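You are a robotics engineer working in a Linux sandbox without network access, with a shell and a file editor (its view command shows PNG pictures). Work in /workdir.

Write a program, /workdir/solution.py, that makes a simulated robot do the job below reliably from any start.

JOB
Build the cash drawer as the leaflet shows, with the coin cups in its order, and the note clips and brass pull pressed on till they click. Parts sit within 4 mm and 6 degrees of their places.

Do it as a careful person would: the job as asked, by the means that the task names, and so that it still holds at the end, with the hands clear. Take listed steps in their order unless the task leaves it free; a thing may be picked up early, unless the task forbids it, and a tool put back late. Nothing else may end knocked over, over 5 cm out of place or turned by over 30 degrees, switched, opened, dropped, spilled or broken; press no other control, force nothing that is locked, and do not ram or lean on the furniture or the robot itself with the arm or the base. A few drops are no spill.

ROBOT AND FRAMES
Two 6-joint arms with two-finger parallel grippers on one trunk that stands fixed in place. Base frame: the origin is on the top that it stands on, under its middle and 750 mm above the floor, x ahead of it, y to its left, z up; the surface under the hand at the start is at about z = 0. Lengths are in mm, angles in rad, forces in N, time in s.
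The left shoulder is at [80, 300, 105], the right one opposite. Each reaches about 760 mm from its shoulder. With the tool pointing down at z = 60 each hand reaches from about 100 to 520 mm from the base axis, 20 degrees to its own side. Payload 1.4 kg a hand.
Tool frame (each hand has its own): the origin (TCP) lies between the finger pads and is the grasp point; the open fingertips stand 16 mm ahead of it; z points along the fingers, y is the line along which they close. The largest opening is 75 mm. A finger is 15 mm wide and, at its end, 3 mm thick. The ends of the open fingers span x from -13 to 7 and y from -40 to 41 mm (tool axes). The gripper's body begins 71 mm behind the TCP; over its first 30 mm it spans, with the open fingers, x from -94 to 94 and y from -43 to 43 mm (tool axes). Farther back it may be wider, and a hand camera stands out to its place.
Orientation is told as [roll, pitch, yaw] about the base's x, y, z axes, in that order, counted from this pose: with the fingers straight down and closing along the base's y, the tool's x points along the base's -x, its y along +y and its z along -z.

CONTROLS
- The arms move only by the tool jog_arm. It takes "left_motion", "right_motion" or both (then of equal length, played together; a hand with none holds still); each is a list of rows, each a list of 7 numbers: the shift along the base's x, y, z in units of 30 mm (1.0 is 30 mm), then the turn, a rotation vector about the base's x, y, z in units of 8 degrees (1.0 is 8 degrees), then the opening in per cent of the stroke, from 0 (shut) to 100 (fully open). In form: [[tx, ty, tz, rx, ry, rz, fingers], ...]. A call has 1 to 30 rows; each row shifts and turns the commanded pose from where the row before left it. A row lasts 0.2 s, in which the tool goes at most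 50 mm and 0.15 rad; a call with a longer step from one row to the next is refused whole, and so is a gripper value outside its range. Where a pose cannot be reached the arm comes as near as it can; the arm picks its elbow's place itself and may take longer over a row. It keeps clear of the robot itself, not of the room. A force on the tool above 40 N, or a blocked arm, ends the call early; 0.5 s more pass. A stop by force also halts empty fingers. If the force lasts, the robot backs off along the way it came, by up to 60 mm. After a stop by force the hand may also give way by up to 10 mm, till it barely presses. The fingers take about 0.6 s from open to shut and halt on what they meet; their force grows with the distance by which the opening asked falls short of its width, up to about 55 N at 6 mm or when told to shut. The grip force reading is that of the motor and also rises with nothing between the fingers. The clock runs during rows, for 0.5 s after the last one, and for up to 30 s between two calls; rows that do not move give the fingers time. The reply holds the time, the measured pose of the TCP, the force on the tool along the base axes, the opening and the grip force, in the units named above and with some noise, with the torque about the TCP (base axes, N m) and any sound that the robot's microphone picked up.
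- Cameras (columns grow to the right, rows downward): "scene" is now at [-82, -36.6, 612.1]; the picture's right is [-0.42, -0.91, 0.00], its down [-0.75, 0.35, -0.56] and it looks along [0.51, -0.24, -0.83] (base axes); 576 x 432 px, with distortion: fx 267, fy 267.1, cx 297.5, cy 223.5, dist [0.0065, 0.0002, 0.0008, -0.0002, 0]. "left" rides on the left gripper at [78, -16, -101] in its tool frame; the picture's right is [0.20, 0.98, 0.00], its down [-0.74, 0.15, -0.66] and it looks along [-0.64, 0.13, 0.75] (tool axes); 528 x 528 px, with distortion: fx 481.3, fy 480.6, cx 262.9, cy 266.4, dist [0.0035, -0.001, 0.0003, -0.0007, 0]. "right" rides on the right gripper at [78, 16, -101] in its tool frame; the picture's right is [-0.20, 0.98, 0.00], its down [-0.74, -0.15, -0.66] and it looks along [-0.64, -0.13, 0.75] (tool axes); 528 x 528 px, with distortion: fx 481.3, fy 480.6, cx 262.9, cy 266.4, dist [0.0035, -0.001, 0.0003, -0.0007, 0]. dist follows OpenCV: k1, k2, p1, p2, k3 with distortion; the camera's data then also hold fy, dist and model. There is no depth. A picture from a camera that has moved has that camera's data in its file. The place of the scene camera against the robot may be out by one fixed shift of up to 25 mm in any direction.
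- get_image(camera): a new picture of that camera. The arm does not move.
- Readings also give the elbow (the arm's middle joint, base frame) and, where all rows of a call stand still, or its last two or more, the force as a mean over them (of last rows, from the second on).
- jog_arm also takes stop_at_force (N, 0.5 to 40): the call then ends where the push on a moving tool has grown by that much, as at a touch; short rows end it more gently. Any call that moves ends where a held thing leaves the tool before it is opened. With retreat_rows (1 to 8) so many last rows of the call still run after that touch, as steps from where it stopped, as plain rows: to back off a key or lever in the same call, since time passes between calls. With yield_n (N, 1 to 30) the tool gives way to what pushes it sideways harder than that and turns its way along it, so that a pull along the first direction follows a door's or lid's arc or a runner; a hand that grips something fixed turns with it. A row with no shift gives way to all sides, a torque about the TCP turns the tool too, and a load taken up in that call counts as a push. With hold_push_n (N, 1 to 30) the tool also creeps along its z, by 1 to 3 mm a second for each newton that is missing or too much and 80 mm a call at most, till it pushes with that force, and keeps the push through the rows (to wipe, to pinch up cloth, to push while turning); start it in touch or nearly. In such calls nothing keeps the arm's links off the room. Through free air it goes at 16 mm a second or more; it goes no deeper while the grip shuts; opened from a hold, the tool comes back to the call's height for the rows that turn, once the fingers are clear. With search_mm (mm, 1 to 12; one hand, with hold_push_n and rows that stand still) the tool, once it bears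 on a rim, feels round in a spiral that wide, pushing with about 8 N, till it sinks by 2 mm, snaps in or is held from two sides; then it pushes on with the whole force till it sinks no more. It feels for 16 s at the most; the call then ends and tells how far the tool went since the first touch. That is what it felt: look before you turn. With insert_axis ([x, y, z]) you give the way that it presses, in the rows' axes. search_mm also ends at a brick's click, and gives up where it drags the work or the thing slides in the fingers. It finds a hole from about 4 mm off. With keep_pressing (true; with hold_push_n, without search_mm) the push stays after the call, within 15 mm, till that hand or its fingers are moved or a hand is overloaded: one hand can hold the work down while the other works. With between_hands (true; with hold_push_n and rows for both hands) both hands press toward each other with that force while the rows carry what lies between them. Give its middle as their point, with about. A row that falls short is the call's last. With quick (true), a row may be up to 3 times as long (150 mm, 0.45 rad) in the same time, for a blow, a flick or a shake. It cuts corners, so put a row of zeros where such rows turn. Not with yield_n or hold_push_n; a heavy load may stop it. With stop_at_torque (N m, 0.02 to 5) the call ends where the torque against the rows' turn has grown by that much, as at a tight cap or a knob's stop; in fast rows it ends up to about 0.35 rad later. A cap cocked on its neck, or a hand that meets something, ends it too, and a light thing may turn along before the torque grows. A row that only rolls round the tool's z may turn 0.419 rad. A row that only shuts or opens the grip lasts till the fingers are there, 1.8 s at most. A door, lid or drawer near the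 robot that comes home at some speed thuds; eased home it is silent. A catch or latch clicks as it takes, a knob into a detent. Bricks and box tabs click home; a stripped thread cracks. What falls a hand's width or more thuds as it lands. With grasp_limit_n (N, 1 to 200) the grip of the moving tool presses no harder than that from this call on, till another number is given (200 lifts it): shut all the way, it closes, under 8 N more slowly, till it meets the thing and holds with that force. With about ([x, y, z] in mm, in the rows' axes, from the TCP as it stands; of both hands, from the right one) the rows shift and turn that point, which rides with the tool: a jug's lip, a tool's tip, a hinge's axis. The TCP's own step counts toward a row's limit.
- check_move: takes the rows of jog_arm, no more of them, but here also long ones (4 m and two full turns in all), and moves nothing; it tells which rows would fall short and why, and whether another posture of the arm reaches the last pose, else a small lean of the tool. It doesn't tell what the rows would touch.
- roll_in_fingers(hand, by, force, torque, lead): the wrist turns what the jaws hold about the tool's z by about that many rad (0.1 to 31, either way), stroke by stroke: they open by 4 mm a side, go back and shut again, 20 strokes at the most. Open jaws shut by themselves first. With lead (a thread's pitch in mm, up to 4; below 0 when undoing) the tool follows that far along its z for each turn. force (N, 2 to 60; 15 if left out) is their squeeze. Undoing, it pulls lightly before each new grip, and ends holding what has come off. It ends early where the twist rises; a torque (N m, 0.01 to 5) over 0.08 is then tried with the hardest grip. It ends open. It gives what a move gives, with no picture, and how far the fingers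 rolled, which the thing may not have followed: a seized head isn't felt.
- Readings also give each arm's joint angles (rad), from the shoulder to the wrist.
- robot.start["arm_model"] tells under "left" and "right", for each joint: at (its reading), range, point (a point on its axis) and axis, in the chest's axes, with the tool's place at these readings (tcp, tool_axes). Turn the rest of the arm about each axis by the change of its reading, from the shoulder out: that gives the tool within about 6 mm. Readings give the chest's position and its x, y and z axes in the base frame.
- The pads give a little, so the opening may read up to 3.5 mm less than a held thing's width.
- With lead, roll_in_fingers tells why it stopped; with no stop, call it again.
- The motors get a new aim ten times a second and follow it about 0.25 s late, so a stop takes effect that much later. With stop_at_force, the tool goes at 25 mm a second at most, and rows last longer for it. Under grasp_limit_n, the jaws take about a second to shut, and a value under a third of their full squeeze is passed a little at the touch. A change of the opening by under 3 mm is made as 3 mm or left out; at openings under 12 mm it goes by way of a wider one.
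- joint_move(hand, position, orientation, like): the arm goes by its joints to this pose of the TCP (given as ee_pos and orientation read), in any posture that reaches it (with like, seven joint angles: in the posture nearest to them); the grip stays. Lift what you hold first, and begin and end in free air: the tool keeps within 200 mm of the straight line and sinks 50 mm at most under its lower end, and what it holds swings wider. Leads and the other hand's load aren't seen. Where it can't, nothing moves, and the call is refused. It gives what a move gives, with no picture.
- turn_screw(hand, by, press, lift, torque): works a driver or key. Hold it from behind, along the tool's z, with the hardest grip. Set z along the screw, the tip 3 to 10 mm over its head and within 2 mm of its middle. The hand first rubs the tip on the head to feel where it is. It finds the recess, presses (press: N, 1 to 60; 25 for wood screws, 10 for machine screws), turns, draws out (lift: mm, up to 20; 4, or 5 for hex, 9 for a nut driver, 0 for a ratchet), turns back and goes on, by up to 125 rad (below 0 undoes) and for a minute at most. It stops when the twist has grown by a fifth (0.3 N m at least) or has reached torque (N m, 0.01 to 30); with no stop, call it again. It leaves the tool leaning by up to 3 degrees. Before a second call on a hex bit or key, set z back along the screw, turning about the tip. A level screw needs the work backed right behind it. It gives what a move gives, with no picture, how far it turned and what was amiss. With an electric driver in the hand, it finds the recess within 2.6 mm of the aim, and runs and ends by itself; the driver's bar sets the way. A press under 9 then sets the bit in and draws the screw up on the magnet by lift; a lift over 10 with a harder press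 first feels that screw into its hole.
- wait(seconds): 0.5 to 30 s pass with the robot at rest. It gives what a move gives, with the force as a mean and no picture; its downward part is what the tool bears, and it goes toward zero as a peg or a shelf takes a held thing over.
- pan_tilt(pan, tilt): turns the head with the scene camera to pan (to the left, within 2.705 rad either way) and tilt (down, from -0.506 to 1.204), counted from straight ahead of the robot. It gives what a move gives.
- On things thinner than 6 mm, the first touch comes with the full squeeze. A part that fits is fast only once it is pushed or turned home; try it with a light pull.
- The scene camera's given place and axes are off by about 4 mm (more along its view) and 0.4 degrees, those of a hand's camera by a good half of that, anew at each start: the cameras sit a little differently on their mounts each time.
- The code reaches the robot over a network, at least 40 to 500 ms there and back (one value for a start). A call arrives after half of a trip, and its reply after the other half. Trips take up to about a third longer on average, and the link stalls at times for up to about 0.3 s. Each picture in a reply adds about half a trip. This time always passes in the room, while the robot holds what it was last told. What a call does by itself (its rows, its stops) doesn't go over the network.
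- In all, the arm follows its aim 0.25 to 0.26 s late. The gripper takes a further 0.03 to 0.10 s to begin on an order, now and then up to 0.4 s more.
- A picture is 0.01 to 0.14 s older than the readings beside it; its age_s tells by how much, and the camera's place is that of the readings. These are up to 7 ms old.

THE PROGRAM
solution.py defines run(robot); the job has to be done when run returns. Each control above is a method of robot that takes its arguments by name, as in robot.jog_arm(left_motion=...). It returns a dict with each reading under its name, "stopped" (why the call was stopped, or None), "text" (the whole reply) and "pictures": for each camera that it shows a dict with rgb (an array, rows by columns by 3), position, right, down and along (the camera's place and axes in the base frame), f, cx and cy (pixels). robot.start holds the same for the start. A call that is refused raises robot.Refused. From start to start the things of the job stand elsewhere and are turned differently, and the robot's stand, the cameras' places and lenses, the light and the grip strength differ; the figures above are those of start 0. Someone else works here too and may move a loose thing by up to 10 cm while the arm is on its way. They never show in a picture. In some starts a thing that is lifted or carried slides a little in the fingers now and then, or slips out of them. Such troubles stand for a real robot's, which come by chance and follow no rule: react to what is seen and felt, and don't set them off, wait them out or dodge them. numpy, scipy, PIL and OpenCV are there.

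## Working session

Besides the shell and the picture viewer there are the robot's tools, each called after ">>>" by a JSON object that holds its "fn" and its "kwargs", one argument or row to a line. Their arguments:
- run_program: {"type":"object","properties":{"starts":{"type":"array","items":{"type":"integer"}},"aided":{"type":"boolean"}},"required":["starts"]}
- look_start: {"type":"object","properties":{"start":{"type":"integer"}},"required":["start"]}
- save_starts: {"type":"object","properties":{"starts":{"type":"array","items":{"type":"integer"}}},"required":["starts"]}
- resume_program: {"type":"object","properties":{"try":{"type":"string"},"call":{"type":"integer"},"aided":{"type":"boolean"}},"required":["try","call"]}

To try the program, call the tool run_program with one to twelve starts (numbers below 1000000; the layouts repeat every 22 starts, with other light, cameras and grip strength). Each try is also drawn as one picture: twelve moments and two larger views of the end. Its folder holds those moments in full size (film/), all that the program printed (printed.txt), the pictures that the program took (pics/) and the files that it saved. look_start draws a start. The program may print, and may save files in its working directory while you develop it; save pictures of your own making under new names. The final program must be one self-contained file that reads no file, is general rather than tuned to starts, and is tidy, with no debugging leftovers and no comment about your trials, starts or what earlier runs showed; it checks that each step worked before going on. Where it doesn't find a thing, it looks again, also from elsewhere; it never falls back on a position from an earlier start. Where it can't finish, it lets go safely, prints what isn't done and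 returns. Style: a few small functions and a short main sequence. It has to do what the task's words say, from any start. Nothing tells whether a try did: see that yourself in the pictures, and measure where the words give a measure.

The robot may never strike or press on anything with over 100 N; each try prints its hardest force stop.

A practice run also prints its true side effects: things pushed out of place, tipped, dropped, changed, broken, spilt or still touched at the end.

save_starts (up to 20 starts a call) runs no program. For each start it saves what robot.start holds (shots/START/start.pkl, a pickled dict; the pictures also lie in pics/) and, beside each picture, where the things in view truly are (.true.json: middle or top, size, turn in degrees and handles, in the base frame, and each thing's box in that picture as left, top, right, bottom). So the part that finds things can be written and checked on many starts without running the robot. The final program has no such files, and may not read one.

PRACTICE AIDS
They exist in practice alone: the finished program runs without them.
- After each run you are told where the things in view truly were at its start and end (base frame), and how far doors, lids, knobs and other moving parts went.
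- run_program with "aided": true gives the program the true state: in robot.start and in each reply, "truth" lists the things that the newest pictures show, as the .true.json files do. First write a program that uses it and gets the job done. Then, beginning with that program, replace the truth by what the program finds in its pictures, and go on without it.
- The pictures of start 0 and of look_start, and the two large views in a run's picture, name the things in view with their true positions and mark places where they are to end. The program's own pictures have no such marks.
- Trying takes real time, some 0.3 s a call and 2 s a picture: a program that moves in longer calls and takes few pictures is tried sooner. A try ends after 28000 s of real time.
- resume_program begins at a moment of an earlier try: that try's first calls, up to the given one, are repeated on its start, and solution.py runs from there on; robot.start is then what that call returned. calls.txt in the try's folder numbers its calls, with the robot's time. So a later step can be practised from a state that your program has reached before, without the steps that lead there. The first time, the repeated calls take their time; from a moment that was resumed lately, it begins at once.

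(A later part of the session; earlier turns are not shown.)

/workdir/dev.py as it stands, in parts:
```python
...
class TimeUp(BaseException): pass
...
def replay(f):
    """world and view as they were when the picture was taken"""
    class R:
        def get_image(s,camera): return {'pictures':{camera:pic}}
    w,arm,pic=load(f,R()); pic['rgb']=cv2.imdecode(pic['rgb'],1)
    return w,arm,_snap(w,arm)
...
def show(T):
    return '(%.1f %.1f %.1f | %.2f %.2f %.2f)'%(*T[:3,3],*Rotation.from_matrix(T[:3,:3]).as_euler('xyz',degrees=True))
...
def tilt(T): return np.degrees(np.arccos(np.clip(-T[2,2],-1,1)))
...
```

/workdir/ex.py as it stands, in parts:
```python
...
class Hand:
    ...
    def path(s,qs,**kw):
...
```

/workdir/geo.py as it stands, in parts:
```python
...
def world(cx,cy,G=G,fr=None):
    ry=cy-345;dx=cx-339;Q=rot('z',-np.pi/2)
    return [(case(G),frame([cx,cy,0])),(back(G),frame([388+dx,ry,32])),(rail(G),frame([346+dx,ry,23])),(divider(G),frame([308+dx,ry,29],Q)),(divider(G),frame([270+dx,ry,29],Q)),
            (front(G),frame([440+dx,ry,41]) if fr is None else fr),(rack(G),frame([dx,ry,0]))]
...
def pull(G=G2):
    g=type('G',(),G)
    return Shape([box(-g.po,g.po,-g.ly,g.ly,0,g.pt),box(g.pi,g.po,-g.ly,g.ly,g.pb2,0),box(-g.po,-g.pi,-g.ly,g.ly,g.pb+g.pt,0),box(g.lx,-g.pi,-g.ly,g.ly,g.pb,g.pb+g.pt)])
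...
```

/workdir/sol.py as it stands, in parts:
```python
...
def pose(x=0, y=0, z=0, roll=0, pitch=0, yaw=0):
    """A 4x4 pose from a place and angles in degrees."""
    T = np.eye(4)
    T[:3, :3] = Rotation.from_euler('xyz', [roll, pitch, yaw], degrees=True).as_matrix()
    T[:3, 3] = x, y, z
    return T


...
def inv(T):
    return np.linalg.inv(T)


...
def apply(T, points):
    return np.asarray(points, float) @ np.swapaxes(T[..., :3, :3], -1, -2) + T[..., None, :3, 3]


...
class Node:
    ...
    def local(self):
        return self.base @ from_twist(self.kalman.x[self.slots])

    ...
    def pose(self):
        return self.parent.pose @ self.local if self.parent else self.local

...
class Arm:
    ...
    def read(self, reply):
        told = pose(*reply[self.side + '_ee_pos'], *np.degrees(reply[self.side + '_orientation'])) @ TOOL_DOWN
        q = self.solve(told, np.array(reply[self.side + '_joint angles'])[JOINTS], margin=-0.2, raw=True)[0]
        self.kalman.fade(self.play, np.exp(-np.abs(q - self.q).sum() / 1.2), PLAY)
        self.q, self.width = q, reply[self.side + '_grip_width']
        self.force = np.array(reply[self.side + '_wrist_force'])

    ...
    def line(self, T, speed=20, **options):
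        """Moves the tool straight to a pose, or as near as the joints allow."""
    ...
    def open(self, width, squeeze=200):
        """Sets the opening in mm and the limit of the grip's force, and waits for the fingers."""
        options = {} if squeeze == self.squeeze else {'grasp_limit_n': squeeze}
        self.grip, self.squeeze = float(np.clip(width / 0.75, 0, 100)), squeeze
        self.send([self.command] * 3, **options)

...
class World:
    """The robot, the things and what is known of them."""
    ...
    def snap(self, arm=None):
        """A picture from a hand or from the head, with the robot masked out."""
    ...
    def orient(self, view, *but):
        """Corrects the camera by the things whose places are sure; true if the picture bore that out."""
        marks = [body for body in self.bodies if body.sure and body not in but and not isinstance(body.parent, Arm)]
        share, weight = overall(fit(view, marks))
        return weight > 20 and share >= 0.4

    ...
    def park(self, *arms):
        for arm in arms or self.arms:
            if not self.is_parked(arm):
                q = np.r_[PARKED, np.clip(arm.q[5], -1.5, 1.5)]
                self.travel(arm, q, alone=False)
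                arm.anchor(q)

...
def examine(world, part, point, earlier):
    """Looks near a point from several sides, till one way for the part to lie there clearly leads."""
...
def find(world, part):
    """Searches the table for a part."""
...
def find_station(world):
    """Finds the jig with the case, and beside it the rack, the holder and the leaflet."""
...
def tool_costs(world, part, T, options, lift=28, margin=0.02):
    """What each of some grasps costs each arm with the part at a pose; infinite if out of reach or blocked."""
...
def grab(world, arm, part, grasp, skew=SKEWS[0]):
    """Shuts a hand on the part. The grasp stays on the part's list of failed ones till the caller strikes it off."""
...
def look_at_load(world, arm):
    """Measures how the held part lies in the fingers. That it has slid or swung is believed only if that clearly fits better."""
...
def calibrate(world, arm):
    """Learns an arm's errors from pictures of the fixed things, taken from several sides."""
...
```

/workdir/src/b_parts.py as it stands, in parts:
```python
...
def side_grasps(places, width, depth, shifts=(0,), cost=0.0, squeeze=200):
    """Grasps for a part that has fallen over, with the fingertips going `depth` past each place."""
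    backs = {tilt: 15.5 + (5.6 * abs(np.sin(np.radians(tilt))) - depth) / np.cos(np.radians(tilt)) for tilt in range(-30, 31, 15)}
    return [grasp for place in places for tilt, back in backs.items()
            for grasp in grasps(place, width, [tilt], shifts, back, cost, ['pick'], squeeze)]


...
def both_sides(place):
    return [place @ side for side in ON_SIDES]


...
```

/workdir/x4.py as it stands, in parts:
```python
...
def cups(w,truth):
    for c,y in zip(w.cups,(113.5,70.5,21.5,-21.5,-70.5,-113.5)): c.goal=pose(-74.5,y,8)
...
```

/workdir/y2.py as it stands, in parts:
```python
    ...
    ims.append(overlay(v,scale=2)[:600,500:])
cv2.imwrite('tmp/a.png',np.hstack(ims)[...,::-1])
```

View /workdir/runs/055_start244/film.png

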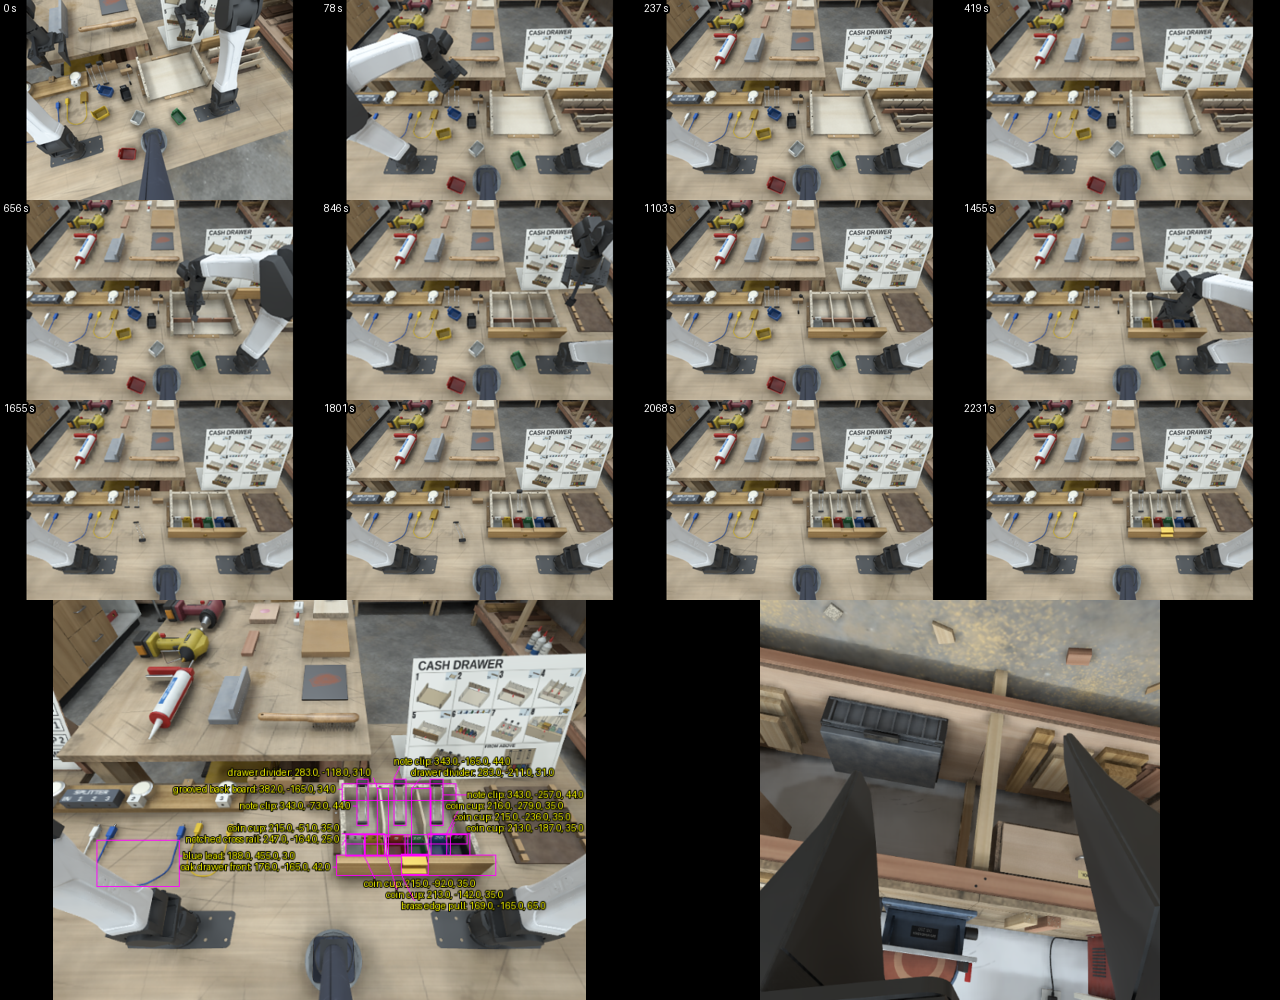

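```bash
cd /workdir; for x in "21 276" "243 710" "251 765" "253 670"; do set -- $x; echo "=== $1"; sed -n "$(($2-11)),$(($2+1))p" runs/055_start$1/log.txt | grep -v "fit .* cam.*,.*," | cut -c1-220;  sed -n "$(($2+2)),$(($2+40))p" runs/055_start$1/log.txt | grep -E "^(LEG|LOCATED| hold)" | head -3 | cut -c1-200; done
```

```text
=== 21
  fit 283 cam 0.0mm 0.00deg 0.2s cross r 0.83/105 d0.5/0.3
 PLACED [283] True False (0.5 -0.1 -0.3 | 0.20 0.15 0.12) 1.1 
CHECKPOINT FITTED cross rail 283 t=853
LEG divider  left grasp 0 w6 c0.0 tilt 24 skew 0 -> home tilt 24 8s
  fit 291 cam 0.2mm 0.05deg 0.1s divider 0.80/87
  fit 293 cam 0.5mm 0.13deg 1.1s rack 0.81/79, divider 0.79/87
  fit 293 cam 0.3mm 0.04deg 0.3s divider 0.81/99
   over [293] 
divider: the hand does not get to it
RECOVER [298] [('left', 17.7, False), ('right', 74.8, False)]
LOCATED divider [309] (256.3 -210.0 29.1 | -0.12 -0.05 -90.05)
LEG divider  left grasp 0 w6 c0.0 tilt 24 skew 0 -> home tilt 24 10s
 hold [325] width 5.1 (1.3 -0.6 3.0 | -0.21 0.24 -0.19)
=== 243
LEG green cup  left grasp 0 w3 c0.0 tilt 24 skew 0 -> (190.0 55.0 0.0 | 0.00 0.00 -65.92) 9s
  fit 562 cam 1.5mm 0.36deg 0.3s oak fro 0.82/19
  fit 562 cam 0.8mm 0.09deg 0.1s green c 0.64/133
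  fit 564 cam 0.6mm 0.14deg 0.3s oak fro 0.79/14
  fit 564 cam 0.5mm 0.04deg 0.1s green c 0.65/143
   over [564] 
   [566] left hand out of reach, approached as far as the arm can: row 4 (row 4: the arm would meet the robot's body; short by 6.0 mm and 0.0 rad)
   [567] left hand out of reach, approached as far as the arm can: row 1 (row 1: the arm would meet the robot's body; short by 4.0 mm and 0.017 rad)
   [568] left hand out of reach, approached as far as the arm can: row 1 (row 1: the arm would meet the robot's body; short by 5.0 mm and 0.0 rad)
   [569] left hand out of reach, approached as far as the arm can: row 1 (row 1: the arm would meet the robot's body; short by 5.0 mm and 0.0 rad)
green cup: the hand does not get to it
RECOVER [569] [('left', 15.3, False), ('right', 74.9, False)]
LOCATED green cup [575] (141.6 -201.0 -0.6 | -0.21 -0.60 151.01)
LEG green cup  left grasp 0 w3 c0.0 tilt 24 skew 0 -> (210.0 40.0 0.0 | 0.00 0.00 -84.78) 5s
 hold [592] width 3.1 (0.8 0.6 -4.3 | -0.22 -0.05 -0.13)
=== 251
  fit 601 cam 0.0mm 0.00deg 0.5s note cl 0.73/52 d1.1/0.1
 PLACED [601] True True (1.0 0.1 -0.5 | 0.03 -0.01 -0.08) 1.2 
CHECKPOINT FITTED note clip 601 t=1403
LEG note clip  right grasp 0 w25 c0.0 tilt 40 skew 8 -> home tilt 40 4s
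  fit 608 cam 1.2mm 0.42deg 0.3s clip ho 0.81/66, note cl 0.71/76
  fit 608 cam 0.1mm 0.01deg 0.1s note cl 0.79/67
  fit 610 cam 0.6mm 0.14deg 0.5s clip ho 0.82/76, note cl 0.74/86
  fit 610 cam 0.1mm 0.01deg 0.1s note cl 0.75/76
   over [610] 
note clip: the hand does not get to it
RECOVER [616] [('left', 74.8, False), ('right', 37.9, False)]
LOCATED note clip [622] (466.1 95.6 50.4 | 0.19 -0.27 -0.04)
LEG note clip  left grasp 6 w25 c0.0 tilt 16 skew 0 -> (185.0 90.0 10.0 | 0.00 25.70 175.33) 4s
 hold [635] width 25.1 (-0.8 0.2 -0.1 | -0.24 0.07 0.19)
=== 253
LEG green cup  right grasp 7 w3 c0.0 tilt 1 skew 0 -> home tilt 0 0s
  fit 515 cam 0.7mm 0.02deg 0.3s green c 0.78/109
  fit 517 cam 0.4mm 0.18deg 0.2s oak fro 0.86/3, note cl 0.83/27
  fit 517 cam 0.3mm 0.03deg 0.1s green c 0.77/119
   over [517] 
   [519] right hand out of reach, approached as far as the arm can: row 12 (row 12: the arm would meet the robot's body; short by 4.0 mm and 0.0 rad)
   [520] right hand out of reach, approached as far as the arm can: row 1 (row 1: the arm would meet the robot's body; short by 5.0 mm and 0.0 rad)
   [521] right hand out of reach, approached as far as the arm can: row 1 (row 1: the arm would meet the robot's body; short by 5.0 mm and 0.0 rad)
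   [522] right hand out of reach, approached as far as the arm can: row 1 (row 1: the arm would meet the robot's body; short by 6.0 mm and 0.0 rad)
green cup: the hand does not get to it
RECOVER [522] [('left', 75.0, False), ('right', 15.4, False)]
LOCATED green cup [528] (31.4 -93.2 0.9 | 0.53 -0.66 136.13)
LEG green cup  right grasp 10 w3 c0.0 tilt 15 skew 0 -> home tilt 16 1s
 hold [543] width 3.1 (0.3 0.3 0.6 | -0.12 -0.06 -0.11)
```

```bash
cd /workdir; sed -n '722,1010p' runs/055_start244/log.txt | grep -vE "^  fit|stops so far|^   over|^   step|^   press|^  weigh|^ examine" | cut -c1-230 | head -70
```

```text
 PLACED [608] True False (-1.7 -0.9 -0.1 | -0.24 -0.08 0.09) 2.0 
CHECKPOINT FITTED green cup 608 t=1558
LEG note clip  left grasp 22 w7 c0.0 tilt 15 skew 0 -> PASS home tilt 100 6s
 hold [621] width 6.7 (0.4 -0.9 0.6 | 0.15 -0.04 0.20)
FOLLOW FAILED from [0.86 0.3  1.86 0.77 1.78 0.88] to [0.86 0.27 1.79 0.87 1.78 0.88] at [0.86 0.28 1.82 0.8  1.8  0.87] cmd [0.86 0.28 1.82 0.8  1.8  0.87] (302.4 28.6 40.9 | -179.10 16.73 -179.39)
note clip: the left arm was stopped: stopped in row 5 (left hand): the force on the tool passed its limit at 40 N (the readings are from after the stop); the commanded pose is now the measured one
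RECOVER [622] [('left', 6.5, True), ('right', 74.5, False)]
   in hand [626] (1.6 -0.2 7.5 | 0.10 -1.46 -0.00) off (-216.9 260.7 -42.9 | -90.52 -0.37 -164.83) 
locate note clip [636]
LOCATED note clip [640] (159.9 98.3 -3.0 | -99.29 12.98 -178.91)
LEG note clip  left grasp 6 w25 c0.0 tilt 16 skew 0 -> (280.0 110.0 10.0 | 0.00 25.70 37.04) 10s
 hold [651] width 25.0 (-0.8 0.3 -0.7 | 0.15 -0.29 -0.12)
   in hand [653] (1.2 0.1 0.5 | 0.28 0.33 0.40) off (34.0 315.3 17.2 | -0.16 0.00 -0.19) 
   in hand [655] (1.2 0.2 0.6 | 0.42 0.06 0.45) off (-100.8 284.3 -26.9 | 0.39 24.46 37.03) 
LEG note clip  right grasp 0 w25 c0.0 tilt 14 skew 0 -> home tilt 40 1s
 hold [675] width 25.0 (-0.7 0.8 -0.2 | -0.01 -0.17 -0.07)
   in hand [677] (0.2 -0.1 0.3 | -0.31 0.86 -0.17) off (-101.6 280.5 -22.2 | 0.30 26.71 39.04) 
   in hand [680] (0.9 -0.1 0.1 | -0.31 -2.48 -0.20) off (-1.3 0.9 28.0 | 0.08 -2.73 0.55) 
   in hand [682] (1.0 -0.1 0.1 | -0.30 -2.64 -0.23) off (-0.4 0.4 15.8 | 0.07 -0.13 0.44) 
   in hand [688] (0.9 -0.1 0.1 | -0.32 -2.69 -0.23) off (2.1 -0.4 0.7 | 0.09 -0.33 0.46) 
   WORKED to 0.8 [688] (2.1 -0.4 0.7 | 0.09 -0.33 0.46)
 PLACED [698] True True (0.1 -0.3 -0.1 | -0.04 -0.06 0.14) 0.6 
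CHECKPOINT FITTED note clip 698 t=1788
LEG note clip  left grasp 0 w25 c0.0 tilt 40 skew 0 -> home tilt 40 0s
 hold [711] width 25.0 (1.5 0.1 0.9 | -0.09 0.18 -0.03)
   in hand [713] (-0.8 0.0 -1.0 | -0.36 -1.41 -0.10) off (34.5 272.7 18.3 | -0.28 -1.78 -0.35) 
   in hand [716] (-0.8 0.1 -1.0 | -0.43 -1.83 -0.10) off (1.4 0.9 32.9 | -0.33 -0.35 -0.07) 
   in hand [718] (-0.8 0.1 -1.0 | -0.46 -2.08 -0.10) off (1.9 0.0 21.5 | -0.17 -0.53 0.07) 
   in hand [723] (-0.7 0.1 -1.0 | -0.45 -2.17 -0.10) off (1.6 -0.4 0.7 | -0.15 -0.61 0.01) 
   WORKED to 0.8 [723] (1.6 -0.4 0.7 | -0.15 -0.61 0.01)
 PLACED [732] True True (-0.2 -0.1 -0.1 | 0.05 -0.09 -0.05) 0.3 
CHECKPOINT FITTED note clip 732 t=1862
LEG note clip  left grasp 23 w7 c0.0 tilt 2 skew 0 -> PASS home tilt 100 3s
note clip: it is not where it was
RECOVER [739] [('left', 75.1, False), ('right', 75.1, False)]
locate note clip [743]
LOCATED note clip [745] (156.2 104.8 -5.4 | -97.76 9.80 179.43)
LEG note clip  left grasp 22 w7 c0.0 tilt 3 skew 0 -> PASS home tilt 100 3s
note clip: the fingers shut to 0.0 mm
RECOVER [759] [('left', 0.0, False), ('right', 75.1, False)]
locate note clip [763]
find note clip [763]
FOUND note clip [767] (154.2 110.2 10.0 | -0.00 25.72 -159.66)
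LOCATED note clip [767] (154.2 110.2 10.0 | -0.00 25.72 -159.66)
LEG note clip  right grasp 8 w25 c0.0 tilt 18 skew 0 -> home tilt 8 0s
 hold [782] width 25.0 (0.0 0.3 0.3 | 0.04 0.16 -0.18)
   in hand [784] (0.1 -0.2 -0.8 | -0.02 0.22 -0.42) off (-228.2 370.8 -23.9 | 0.51 26.19 -158.59) 
```

```bash
cd /workdir; grep -h "^CLIP" -A1 runs/054_start{24,46,68}/log.txt | cut -c1-200; python - <<'E'
import sys; sys.path.insert(0,'/workdir')
from dev import *
import glob
fs=sorted(glob.glob('runs/055_start244/v06[0-3]*.pkl')); print([f[-8:-4] for f in fs])
ims=[]
for f in fs:
    if 610<int(f[-8:-4])<627:
        w,arm,v=replay(f)
        if arm: ims.append(v.rgb[::-1,::-1]); c=[c for c in w.clips if abs(c.pose[2,2])<.5][0]; H=inv(w.holder.pose); print(f,show(H@c.pose),apply(H@c.pose,[[0,0,9],[-21.1,0,7.3],[-81.7,0,-46.1]]).ravel())
cv2.imwrite('tmp/a.png',np.hstack(ims[:3])[...,::-1])
E
```

```text
CLIP (-25.9 -129.6 12.8 | -90.02 -0.02 -40.48) [[ -37.2  -110.34   12.76]
 [-117.96 -111.62   12.77]]
--
CLIP (-25.9 -129.6 12.8 | -89.99 -0.02 -40.50) [[ -37.22 -110.33   12.77]
 [-117.98 -111.57   12.74]]
--
CLIP (-25.6 -129.9 12.6 | -90.12 0.12 -40.52) [[ -36.92 -110.67   12.6 ]
 [-117.69 -111.88   12.84]]
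['0603', '0608', '0612', '0615', '0617', '0626', '0632', '0638']
runs/055_start244/v0615.pkl (-25.8 -129.6 12.8 | -90.05 0.20 -40.35) [ -19.95 -122.74   12.76  -37.13 -110.37   12.84 -117.89 -111.83   13.1 ]
runs/055_start244/v0617.pkl (-25.8 -129.6 12.8 | -90.05 0.21 -40.37) [ -19.95 -122.75   12.75  -37.13 -110.38   12.83 -117.89 -111.81   13.09]
runs/055_start244/v0626.pkl (-248.8 -53.9 23.1 | -91.38 0.86 -164.95) [-246.51  -62.62   22.91 -226.58  -55.5    23.26 -181.95   11.78   25.47]
```

View /workdir/tmp/a.png

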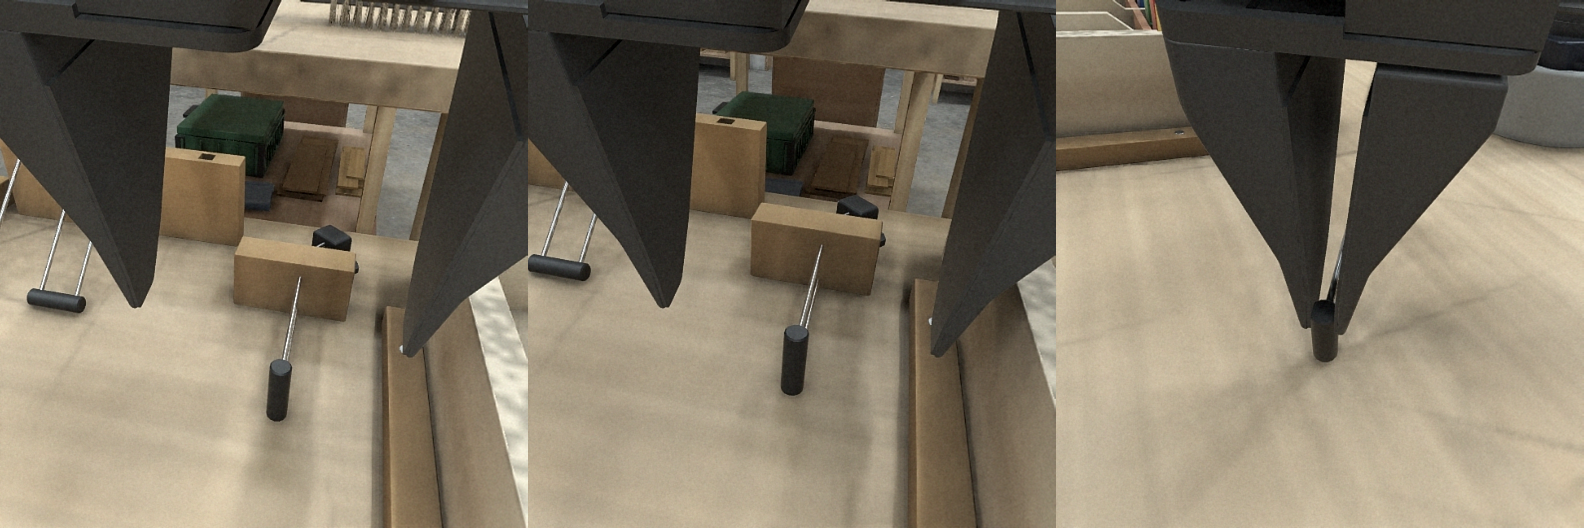

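```bash
cd /workdir
cat > pull_hook.py <<'E'
START=int(os.getcwd().split('start')[1].split('_')[0]); V=START//22
VAR=open('/workdir/variants.txt').read().split(); VAR=VAR[V%len(VAR)]
def ready(world):
    for arm in world.arms: arm.line(pose(-60,0,110)@arm.pose,30,free=True)
    find_station(world)
    calibrate(world,world.arms[0]); world.park(); world.arms,both=world.arms[:1],world.arms
    _snap0=World.snap
    world.pull.known=False
    clip=world.clips[2]; clip.known=False
    for c in world.clips[:2]: c.sure=True
    world.arms=both
    _look=World.look
    World.look=lambda w,arms,*a,**k:_look(w,both[:1],*a,**k)
    for c in world.cups[4],world.cups[2]: find(world,c)
    assert examine(world,clip,apply(world.holder.pose,[[-70,-118,15]])[0],[]); clip.sure=True
    H=inv(world.holder.pose); print('CLIP',VAR,show(H@clip.pose),apply(H@clip.pose,[[-21.1,0,7.3],[-81.7,0,-46.1]]).ravel())
    kind,way,speed,squeeze=VAR.split(','); speed=float(speed)
    opts=side_grasps(both_sides(pose(z=9.3)),17.4,-4.4) if kind=='head' else [copy.copy(g) for g in CLIP.grasps if g.width==7.8]
    if kind=='deep': opts=side_grasps(both_sides(pose(-81.7, 0, -46.1, pitch=-41)), 7.8, 10)
    for g in opts: g.number=0; g.squeeze=int(squeeze)
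    costs=tool_costs(world,clip,clip.pose,opts); k=costs[0].argmin(); g=opts[k]; arm=world.arms[0]
    print('GRASP',k,costs[0,k],tilt(clip.pose@g.pose),show(H@clip.pose@g.pose)); assert costs[0,k]<19
    grab(world,arm,clip,g); print('F0',arm.force,show(arm.pose),'width',arm.width)
    T=arm.pose; stops=0
    ways={'up':[(0,0,40)],'pull':[(-9,0,0),(-9,0,40)],'side':[(0,0,1.5),(0,-32,1.5),(0,-32,40)],'pside':[(-9,0,1.5),(-9,-32,1.5),(0,-32,40)],'left':[(0,0,1.5),(0,38,1.5),(0,38,40)]}
    for p in ways[way]:
        for attempt in range(4):
            try:
                try: arm.line(pose(*p)@T,speed)
                finally: print('  AT',at(world),'want',p,'rel',arm.pose[:3,3]-T[:3,3],'F',arm.force,arm.width)
                break
            except Stopped as e: stops+=1; print('  STOP',str(e)[:130])
            except Trouble as e: print('RESULT',VAR,'slipped',stops); world.orient(world.snap(arm)); raise TimeUp()
    try: look_at_load(world,arm); print('RESULT',VAR,'held',stops,show(clip.local@g.pose),'low %.0f'%apply(clip.pose,clip.shape.corners)[:,2].min())
    except Trouble as e: print('RESULT',VAR,'unseen',stops)
    raise TimeUp()
sol.get_ready=ready
E
cp pull_hook.py hook.py; echo "roll,pull,6,200 roll,side,3,200 roll,up,2,200 head,up,6,200" > variants.txt
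```

```text
(no output)
```

>>> {"fn": "run_program", "kwargs": {
  "starts": [266,288,310,332,354,376,398,420]
}}

```text
start 266: the program ran to its end; ended at 134 s after 49 calls; force stops 1, the hardest at 99 N; side effects: none; picture: runs/056_start266/film.png
truly, at the start (base frame, mm): notched cross rail middle [296.0, -510.0, 23.0], turned -90.0 degrees; drawer divider middle [220.0, -510.0, 29.0], turned -90.0 degrees; drawer divider middle [258.0, -510.0, 29.0], turned -90.0 degrees; grooved back board middle [338.0, -510.0, 32.0], turned -90.0 degrees; oak drawer front middle [390.0, -510.0, 41.0], turned -90.0 degrees; coin cup middle [114.0, 41.0, 27.0], turned 51.0 degrees; coin cup middle [181.0, 185.0, 27.0], turned 17.0 degrees; coin cup middle [-13.0, 106.0, 27.0], turned -19.0 degrees; coin cup middle [69.0, -122.0, 27.0], turned -69.0 degrees; coin cup middle [282.0, 151.0, 27.0], turned -31.0 degrees; coin cup middle [240.0, 68.0, 27.0], turned -87.0 degrees; note clip middle [376.0, 200.0, 34.0], turned -90.0 degrees; note clip middle [376.0, 150.0, 34.0], turned -90.0 degrees; note clip middle [349.0, 34.0, 13.0], turned 72.0 degrees; brass edge pull middle [287.0, 258.0, 9.0], turned 177.0 degrees; yellow plug middle [290.0, 330.0, 7.0], turned -93.0 degrees
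truly, at the end (base frame, mm): notched cross rail middle [296.0, -510.0, 23.0], turned -90.0 degrees; drawer divider middle [220.0, -510.0, 29.0], turned -90.0 degrees; drawer divider middle [258.0, -510.0, 29.0], turned -90.0 degrees; grooved back board middle [338.0, -510.0, 32.0], turned -90.0 degrees; oak drawer front middle [390.0, -510.0, 41.0], turned -90.0 degrees; coin cup middle [114.0, 41.0, 27.0], turned 51.0 degrees; coin cup middle [181.0, 185.0, 27.0], turned 17.0 degrees; coin cup middle [-13.0, 106.0, 27.0], turned -19.0 degrees; coin cup middle [69.0, -122.0, 27.0], turned -69.0 degrees; coin cup middle [282.0, 151.0, 27.0], turned -31.0 degrees; coin cup middle [240.0, 68.0, 27.0], turned -87.0 degrees; note clip middle [376.0, 200.0, 34.0], turned -90.0 degrees; note clip middle [376.0, 150.0, 34.0], turned -90.0 degrees; note clip middle [335.0, 7.0, 13.0], turned -102.0 degrees; brass edge pull middle [287.0, 258.0, 9.0], turned 177.0 degrees; cash drawer case middle [289.0, -165.0, 30.0], turned -90.0 degrees
TIME UP
END t=133 calls=49 real=200 cpu=41 mem=244

start 288: the program ran to its end; ended at 170 s after 58 calls; force stops 1, the hardest at 40 N; side effects: till clip2 is still touched; picture: runs/056_start288/film.png
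truly, at the start (base frame, mm): notched cross rail middle [296.0, -510.0, 23.0], turned -90.0 degrees; drawer divider middle [220.0, -510.0, 29.0], turned -90.0 degrees; drawer divider middle [258.0, -510.0, 29.0], turned -90.0 degrees; grooved back board middle [338.0, -510.0, 32.0], turned -90.0 degrees; oak drawer front middle [390.0, -510.0, 41.0], turned -90.0 degrees; coin cup middle [114.0, 41.0, 27.0], turned 51.0 degrees; coin cup middle [181.0, 185.0, 27.0], turned 17.0 degrees; coin cup middle [-13.0, 106.0, 27.0], turned -19.0 degrees; coin cup middle [69.0, -122.0, 27.0], turned -69.0 degrees; coin cup middle [282.0, 151.0, 27.0], turned -31.0 degrees; coin cup middle [240.0, 68.0, 27.0], turned -87.0 degrees; note clip middle [376.0, 200.0, 34.0], turned -90.0 degrees; note clip middle [376.0, 150.0, 34.0], turned -90.0 degrees; note clip middle [349.0, 34.0, 13.0], turned 72.0 degrees; brass edge pull middle [287.0, 258.0, 9.0], turned 177.0 degrees; yellow plug middle [290.0, 330.0, 7.0], turned -93.0 degrees
truly, at the end (base frame, mm): notched cross rail middle [296.0, -510.0, 23.0], turned -90.0 degrees; drawer divider middle [220.0, -510.0, 29.0], turned -90.0 degrees; drawer divider middle [258.0, -510.0, 29.0], turned -90.0 degrees; grooved back board middle [338.0, -510.0, 32.0], turned -90.0 degrees; oak drawer front middle [390.0, -510.0, 41.0], turned -90.0 degrees; coin cup middle [114.0, 41.0, 27.0], turned 51.0 degrees; coin cup middle [181.0, 185.0, 27.0], turned 17.0 degrees; coin cup middle [-13.0, 106.0, 27.0], turned -19.0 degrees; coin cup middle [69.0, -122.0, 27.0], turned -69.0 degrees; coin cup middle [282.0, 151.0, 27.0], turned -31.0 degrees; coin cup middle [240.0, 68.0, 27.0], turned -87.0 degrees; note clip middle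 [376.0, 200.0, 34.0], turned -90.0 degrees; note clip middle [376.0, 150.0, 34.0], turned -90.0 degrees; note clip middle [351.0, 5.0, 44.0], turned -139.0 degrees; brass edge pull middle [287.0, 258.0, 9.0], turned 177.0 degrees; cash drawer case middle [289.0, -166.0, 30.0], turned -90.0 degrees
TIME UP
END t=170 calls=58 real=269 cpu=64 mem=239

start 310: the program ran to its end; ended at 153 s after 51 calls; force stops 0; side effects: none; picture: runs/056_start310/film.png
truly, at the start (base frame, mm): notched cross rail middle [296.0, -510.0, 23.0], turned -90.0 degrees; drawer divider middle [220.0, -510.0, 29.0], turned -90.0 degrees; drawer divider middle [258.0, -510.0, 29.0], turned -90.0 degrees; grooved back board middle [338.0, -510.0, 32.0], turned -90.0 degrees; oak drawer front middle [390.0, -510.0, 41.0], turned -90.0 degrees; coin cup middle [114.0, 41.0, 27.0], turned 51.0 degrees; coin cup middle [181.0, 185.0, 27.0], turned 17.0 degrees; coin cup middle [-13.0, 106.0, 27.0], turned -19.0 degrees; coin cup middle [69.0, -122.0, 27.0], turned -69.0 degrees; coin cup middle [282.0, 151.0, 27.0], turned -31.0 degrees; coin cup middle [240.0, 68.0, 27.0], turned -87.0 degrees; note clip middle [376.0, 200.0, 34.0], turned -90.0 degrees; note clip middle [376.0, 150.0, 34.0], turned -90.0 degrees; note clip middle [349.0, 34.0, 13.0], turned 72.0 degrees; brass edge pull middle [287.0, 258.0, 9.0], turned 177.0 degrees; yellow plug middle [290.0, 330.0, 7.0], turned -93.0 degrees
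truly, at the end (base frame, mm): notched cross rail middle [296.0, -510.0, 23.0], turned -90.0 degrees; drawer divider middle [220.0, -510.0, 29.0], turned -90.0 degrees; drawer divider middle [258.0, -510.0, 29.0], turned -90.0 degrees; grooved back board middle [338.0, -510.0, 32.0], turned -90.0 degrees; oak drawer front middle [390.0, -510.0, 41.0], turned -90.0 degrees; coin cup middle [114.0, 41.0, 27.0], turned 51.0 degrees; coin cup middle [181.0, 185.0, 27.0], turned 17.0 degrees; coin cup middle [-13.0, 106.0, 27.0], turned -19.0 degrees; coin cup middle [69.0, -122.0, 27.0], turned -69.0 degrees; coin cup middle [282.0, 151.0, 27.0], turned -31.0 degrees; coin cup middle [240.0, 68.0, 27.0], turned -87.0 degrees; note clip middle [376.0, 200.0, 34.0], turned -90.0 degrees; note clip middle [376.0, 150.0, 34.0], turned -90.0 degrees; note clip middle [349.0, 36.0, 13.0], turned 47.0 degrees; brass edge pull middle [287.0, 258.0, 9.0], turned 177.0 degrees; cash drawer case middle [289.0, -165.0, 30.0], turned -90.0 degrees
TIME UP
END t=153 calls=51 real=247 cpu=58 mem=240

start 332: the program ran to its end; ended at 134 s after 49 calls; force stops 0; side effects: none; picture: runs/056_start332/film.png
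truly, at the start (base frame, mm): notched cross rail middle [296.0, -510.0, 23.0], turned -90.0 degrees; drawer divider middle [220.0, -510.0, 29.0], turned -90.0 degrees; drawer divider middle [258.0, -510.0, 29.0], turned -90.0 degrees; grooved back board middle [338.0, -510.0, 32.0], turned -90.0 degrees; oak drawer front middle [390.0, -510.0, 41.0], turned -90.0 degrees; coin cup middle [114.0, 41.0, 27.0], turned 51.0 degrees; coin cup middle [181.0, 185.0, 27.0], turned 17.0 degrees; coin cup middle [-13.0, 106.0, 27.0], turned -19.0 degrees; coin cup middle [69.0, -122.0, 27.0], turned -69.0 degrees; coin cup middle [282.0, 151.0, 27.0], turned -31.0 degrees; coin cup middle [240.0, 68.0, 27.0], turned -87.0 degrees; note clip middle [376.0, 200.0, 34.0], turned -90.0 degrees; note clip middle [376.0, 150.0, 34.0], turned -90.0 degrees; note clip middle [349.0, 34.0, 13.0], turned 72.0 degrees; brass edge pull middle [287.0, 258.0, 9.0], turned 177.0 degrees; yellow plug middle [290.0, 330.0, 7.0], turned -93.0 degrees
truly, at the end (base frame, mm): notched cross rail middle [296.0, -510.0, 23.0], turned -90.0 degrees; drawer divider middle [220.0, -510.0, 29.0], turned -90.0 degrees; drawer divider middle [258.0, -510.0, 29.0], turned -90.0 degrees; grooved back board middle [338.0, -510.0, 32.0], turned -90.0 degrees; oak drawer front middle [390.0, -510.0, 41.0], turned -90.0 degrees; coin cup middle [114.0, 41.0, 27.0], turned 51.0 degrees; coin cup middle [181.0, 185.0, 27.0], turned 17.0 degrees; coin cup middle [-13.0, 106.0, 27.0], turned -19.0 degrees; coin cup middle [69.0, -122.0, 27.0], turned -69.0 degrees; coin cup middle [282.0, 151.0, 27.0], turned -31.0 degrees; coin cup middle [240.0, 68.0, 27.0], turned -87.0 degrees; note clip middle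 [376.0, 200.0, 34.0], turned -90.0 degrees; note clip middle [376.0, 150.0, 34.0], turned -90.0 degrees; note clip middle [349.0, 34.0, 13.0], turned 72.0 degrees; brass edge pull middle [287.0, 258.0, 9.0], turned 177.0 degrees; blue lead middle [188.0, 455.0, 3.0]
Not fitted: back board, cross rail, divider, divider, oak front, red cup, green cup, blue cup, yellow cup, black cup, white cup, note clip, note clip, note clip, brass pull
END t=134 calls=49 real=205 cpu=41 mem=240

start 354: the program ran to its end; ended at 152 s after 54 calls; force stops 0; side effects: none; picture: runs/056_start354/film.png
truly, at the start (base frame, mm): notched cross rail middle [296.0, -510.0, 23.0], turned -90.0 degrees; drawer divider middle [220.0, -510.0, 29.0], turned -90.0 degrees; drawer divider middle [258.0, -510.0, 29.0], turned -90.0 degrees; grooved back board middle [338.0, -510.0, 32.0], turned -90.0 degrees; oak drawer front middle [390.0, -510.0, 41.0], turned -90.0 degrees; coin cup middle [114.0, 41.0, 27.0], turned 51.0 degrees; coin cup middle [181.0, 185.0, 27.0], turned 17.0 degrees; coin cup middle [-13.0, 106.0, 27.0], turned -19.0 degrees; coin cup middle [69.0, -122.0, 27.0], turned -69.0 degrees; coin cup middle [282.0, 151.0, 27.0], turned -31.0 degrees; coin cup middle [240.0, 68.0, 27.0], turned -87.0 degrees; note clip middle [376.0, 200.0, 34.0], turned -90.0 degrees; note clip middle [376.0, 150.0, 34.0], turned -90.0 degrees; note clip middle [349.0, 34.0, 13.0], turned 72.0 degrees; brass edge pull middle [287.0, 258.0, 9.0], turned 177.0 degrees; yellow plug middle [290.0, 330.0, 7.0], turned -93.0 degrees
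truly, at the end (base frame, mm): notched cross rail middle [296.0, -510.0, 23.0], turned -90.0 degrees; drawer divider middle [220.0, -510.0, 29.0], turned -90.0 degrees; drawer divider middle [258.0, -510.0, 29.0], turned -90.0 degrees; grooved back board middle [338.0, -510.0, 32.0], turned -90.0 degrees; oak drawer front middle [390.0, -510.0, 41.0], turned -90.0 degrees; coin cup middle [114.0, 41.0, 27.0], turned 51.0 degrees; coin cup middle [181.0, 185.0, 27.0], turned 17.0 degrees; coin cup middle [-13.0, 106.0, 27.0], turned -19.0 degrees; coin cup middle [69.0, -122.0, 27.0], turned -69.0 degrees; coin cup middle [282.0, 151.0, 27.0], turned -31.0 degrees; coin cup middle [240.0, 68.0, 27.0], turned -87.0 degrees; note clip middle [376.0, 200.0, 34.0], turned -90.0 degrees; note clip middle [376.0, 150.0, 34.0], turned -90.0 degrees; note clip middle [357.0, 84.0, 13.0], turned 40.0 degrees; brass edge pull middle [287.0, 258.0, 9.0], turned 177.0 degrees; cash drawer case middle [289.0, -165.0, 30.0], turned -90.0 degrees
TIME UP
END t=152 calls=54 real=240 cpu=56 mem=242

start 376: the program ran to its end; ended at 140 s after 49 calls; force stops 0; side effects: till clip2 is still touched; picture: runs/056_start376/film.png
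truly, at the start (base frame, mm): notched cross rail middle [296.0, -510.0, 23.0], turned -90.0 degrees; drawer divider middle [220.0, -510.0, 29.0], turned -90.0 degrees; drawer divider middle [258.0, -510.0, 29.0], turned -90.0 degrees; grooved back board middle [338.0, -510.0, 32.0], turned -90.0 degrees; oak drawer front middle [390.0, -510.0, 41.0], turned -90.0 degrees; coin cup middle [114.0, 41.0, 27.0], turned 51.0 degrees; coin cup middle [181.0, 185.0, 27.0], turned 17.0 degrees; coin cup middle [-13.0, 106.0, 27.0], turned -19.0 degrees; coin cup middle [69.0, -122.0, 27.0], turned -69.0 degrees; coin cup middle [282.0, 151.0, 27.0], turned -31.0 degrees; coin cup middle [240.0, 68.0, 27.0], turned -87.0 degrees; note clip middle [376.0, 200.0, 34.0], turned -90.0 degrees; note clip middle [376.0, 150.0, 34.0], turned -90.0 degrees; note clip middle [349.0, 34.0, 13.0], turned 72.0 degrees; brass edge pull middle [287.0, 258.0, 9.0], turned 177.0 degrees; yellow plug middle [290.0, 330.0, 7.0], turned -93.0 degrees
truly, at the end (base frame, mm): notched cross rail middle [296.0, -510.0, 23.0], turned -90.0 degrees; drawer divider middle [220.0, -510.0, 29.0], turned -90.0 degrees; drawer divider middle [258.0, -510.0, 29.0], turned -90.0 degrees; grooved back board middle [338.0, -510.0, 32.0], turned -90.0 degrees; oak drawer front middle [390.0, -510.0, 41.0], turned -90.0 degrees; coin cup middle [114.0, 41.0, 27.0], turned 51.0 degrees; coin cup middle [181.0, 185.0, 27.0], turned 17.0 degrees; coin cup middle [-13.0, 106.0, 27.0], turned -19.0 degrees; coin cup middle [69.0, -122.0, 27.0], turned -69.0 degrees; coin cup middle [282.0, 151.0, 27.0], turned -31.0 degrees; coin cup middle [207.0, 121.0, 27.0], turned -84.0 degrees; note clip middle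 [376.0, 200.0, 34.0], turned -90.0 degrees; note clip middle [376.0, 150.0, 34.0], turned -90.0 degrees; note clip middle [337.0, 3.0, 14.0], turned -64.0 degrees; brass edge pull middle [287.0, 258.0, 9.0], turned 177.0 degrees; cash drawer case middle [289.0, -165.0, 30.0], turned -90.0 degrees
TIME UP
END t=140 calls=49 real=218 cpu=42 mem=240

start 398: the program ran to its end; ended at 153 s after 52 calls; force stops 0; side effects: none; picture: runs/056_start398/film.png
truly, at the start (base frame, mm): notched cross rail middle [296.0, -510.0, 23.0], turned -90.0 degrees; drawer divider middle [220.0, -510.0, 29.0], turned -90.0 degrees; drawer divider middle [258.0, -510.0, 29.0], turned -90.0 degrees; grooved back board middle [338.0, -510.0, 32.0], turned -90.0 degrees; oak drawer front middle [390.0, -510.0, 41.0], turned -90.0 degrees; coin cup middle [114.0, 41.0, 27.0], turned 51.0 degrees; coin cup middle [181.0, 185.0, 27.0], turned 17.0 degrees; coin cup middle [-13.0, 106.0, 27.0], turned -19.0 degrees; coin cup middle [69.0, -122.0, 27.0], turned -69.0 degrees; coin cup middle [282.0, 151.0, 27.0], turned -31.0 degrees; coin cup middle [240.0, 68.0, 27.0], turned -87.0 degrees; note clip middle [376.0, 200.0, 34.0], turned -90.0 degrees; note clip middle [376.0, 150.0, 34.0], turned -90.0 degrees; note clip middle [349.0, 34.0, 13.0], turned 72.0 degrees; brass edge pull middle [287.0, 258.0, 9.0], turned 177.0 degrees; yellow plug middle [290.0, 330.0, 7.0], turned -93.0 degrees
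truly, at the end (base frame, mm): notched cross rail middle [296.0, -510.0, 23.0], turned -90.0 degrees; drawer divider middle [220.0, -510.0, 29.0], turned -90.0 degrees; drawer divider middle [258.0, -510.0, 29.0], turned -90.0 degrees; grooved back board middle [338.0, -510.0, 32.0], turned -90.0 degrees; oak drawer front middle [390.0, -510.0, 41.0], turned -90.0 degrees; coin cup middle [114.0, 41.0, 27.0], turned 51.0 degrees; coin cup middle [181.0, 185.0, 27.0], turned 17.0 degrees; coin cup middle [-13.0, 106.0, 27.0], turned -19.0 degrees; coin cup middle [69.0, -122.0, 27.0], turned -69.0 degrees; coin cup middle [282.0, 151.0, 27.0], turned -31.0 degrees; coin cup middle [240.0, 68.0, 27.0], turned -87.0 degrees; note clip middle [376.0, 200.0, 34.0], turned -90.0 degrees; note clip middle [376.0, 150.0, 34.0], turned -90.0 degrees; note clip middle [350.0, 30.0, 13.0], turned 59.0 degrees; brass edge pull middle [287.0, 258.0, 9.0], turned 177.0 degrees; cash drawer case middle [289.0, -165.0, 30.0], turned -90.0 degrees
TIME UP
END t=152 calls=52 real=244 cpu=55 mem=240

start 420: the program ran to its end; ended at 161 s after 51 calls; force stops 0; side effects: none; picture: runs/056_start420/film.png
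truly, at the start (base frame, mm): notched cross rail middle [296.0, -510.0, 23.0], turned -90.0 degrees; drawer divider middle [220.0, -510.0, 29.0], turned -90.0 degrees; drawer divider middle [258.0, -510.0, 29.0], turned -90.0 degrees; grooved back board middle [338.0, -510.0, 32.0], turned -90.0 degrees; oak drawer front middle [390.0, -510.0, 41.0], turned -90.0 degrees; coin cup middle [114.0, 41.0, 27.0], turned 51.0 degrees; coin cup middle [181.0, 185.0, 27.0], turned 17.0 degrees; coin cup middle [-13.0, 106.0, 27.0], turned -19.0 degrees; coin cup middle [69.0, -122.0, 27.0], turned -69.0 degrees; coin cup middle [282.0, 151.0, 27.0], turned -31.0 degrees; coin cup middle [240.0, 68.0, 27.0], turned -87.0 degrees; note clip middle [376.0, 200.0, 34.0], turned -90.0 degrees; note clip middle [376.0, 150.0, 34.0], turned -90.0 degrees; note clip middle [349.0, 34.0, 13.0], turned 72.0 degrees; brass edge pull middle [287.0, 258.0, 9.0], turned 177.0 degrees; yellow plug middle [290.0, 330.0, 7.0], turned -93.0 degrees
truly, at the end (base frame, mm): notched cross rail middle [296.0, -510.0, 23.0], turned -90.0 degrees; drawer divider middle [220.0, -510.0, 29.0], turned -90.0 degrees; drawer divider middle [258.0, -510.0, 29.0], turned -90.0 degrees; grooved back board middle [338.0, -510.0, 32.0], turned -90.0 degrees; oak drawer front middle [390.0, -510.0, 41.0], turned -90.0 degrees; coin cup middle [114.0, 41.0, 27.0], turned 51.0 degrees; coin cup middle [181.0, 185.0, 27.0], turned 17.0 degrees; coin cup middle [-13.0, 106.0, 27.0], turned -19.0 degrees; coin cup middle [69.0, -122.0, 27.0], turned -69.0 degrees; coin cup middle [282.0, 151.0, 27.0], turned -31.0 degrees; coin cup middle [240.0, 68.0, 27.0], turned -87.0 degrees; note clip middle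 [376.0, 200.0, 34.0], turned -90.0 degrees; note clip middle [376.0, 150.0, 34.0], turned -90.0 degrees; note clip middle [349.0, 34.0, 13.0], turned 72.0 degrees; brass edge pull middle [287.0, 258.0, 9.0], turned 177.0 degrees; blue lead middle [188.0, 455.0, 3.0]
Not fitted: back board, cross rail, divider, divider, oak front, red cup, green cup, blue cup, yellow cup, black cup, white cup, note clip, note clip, note clip, brass pull
END t=161 calls=51 real=236 cpu=49 mem=240
```

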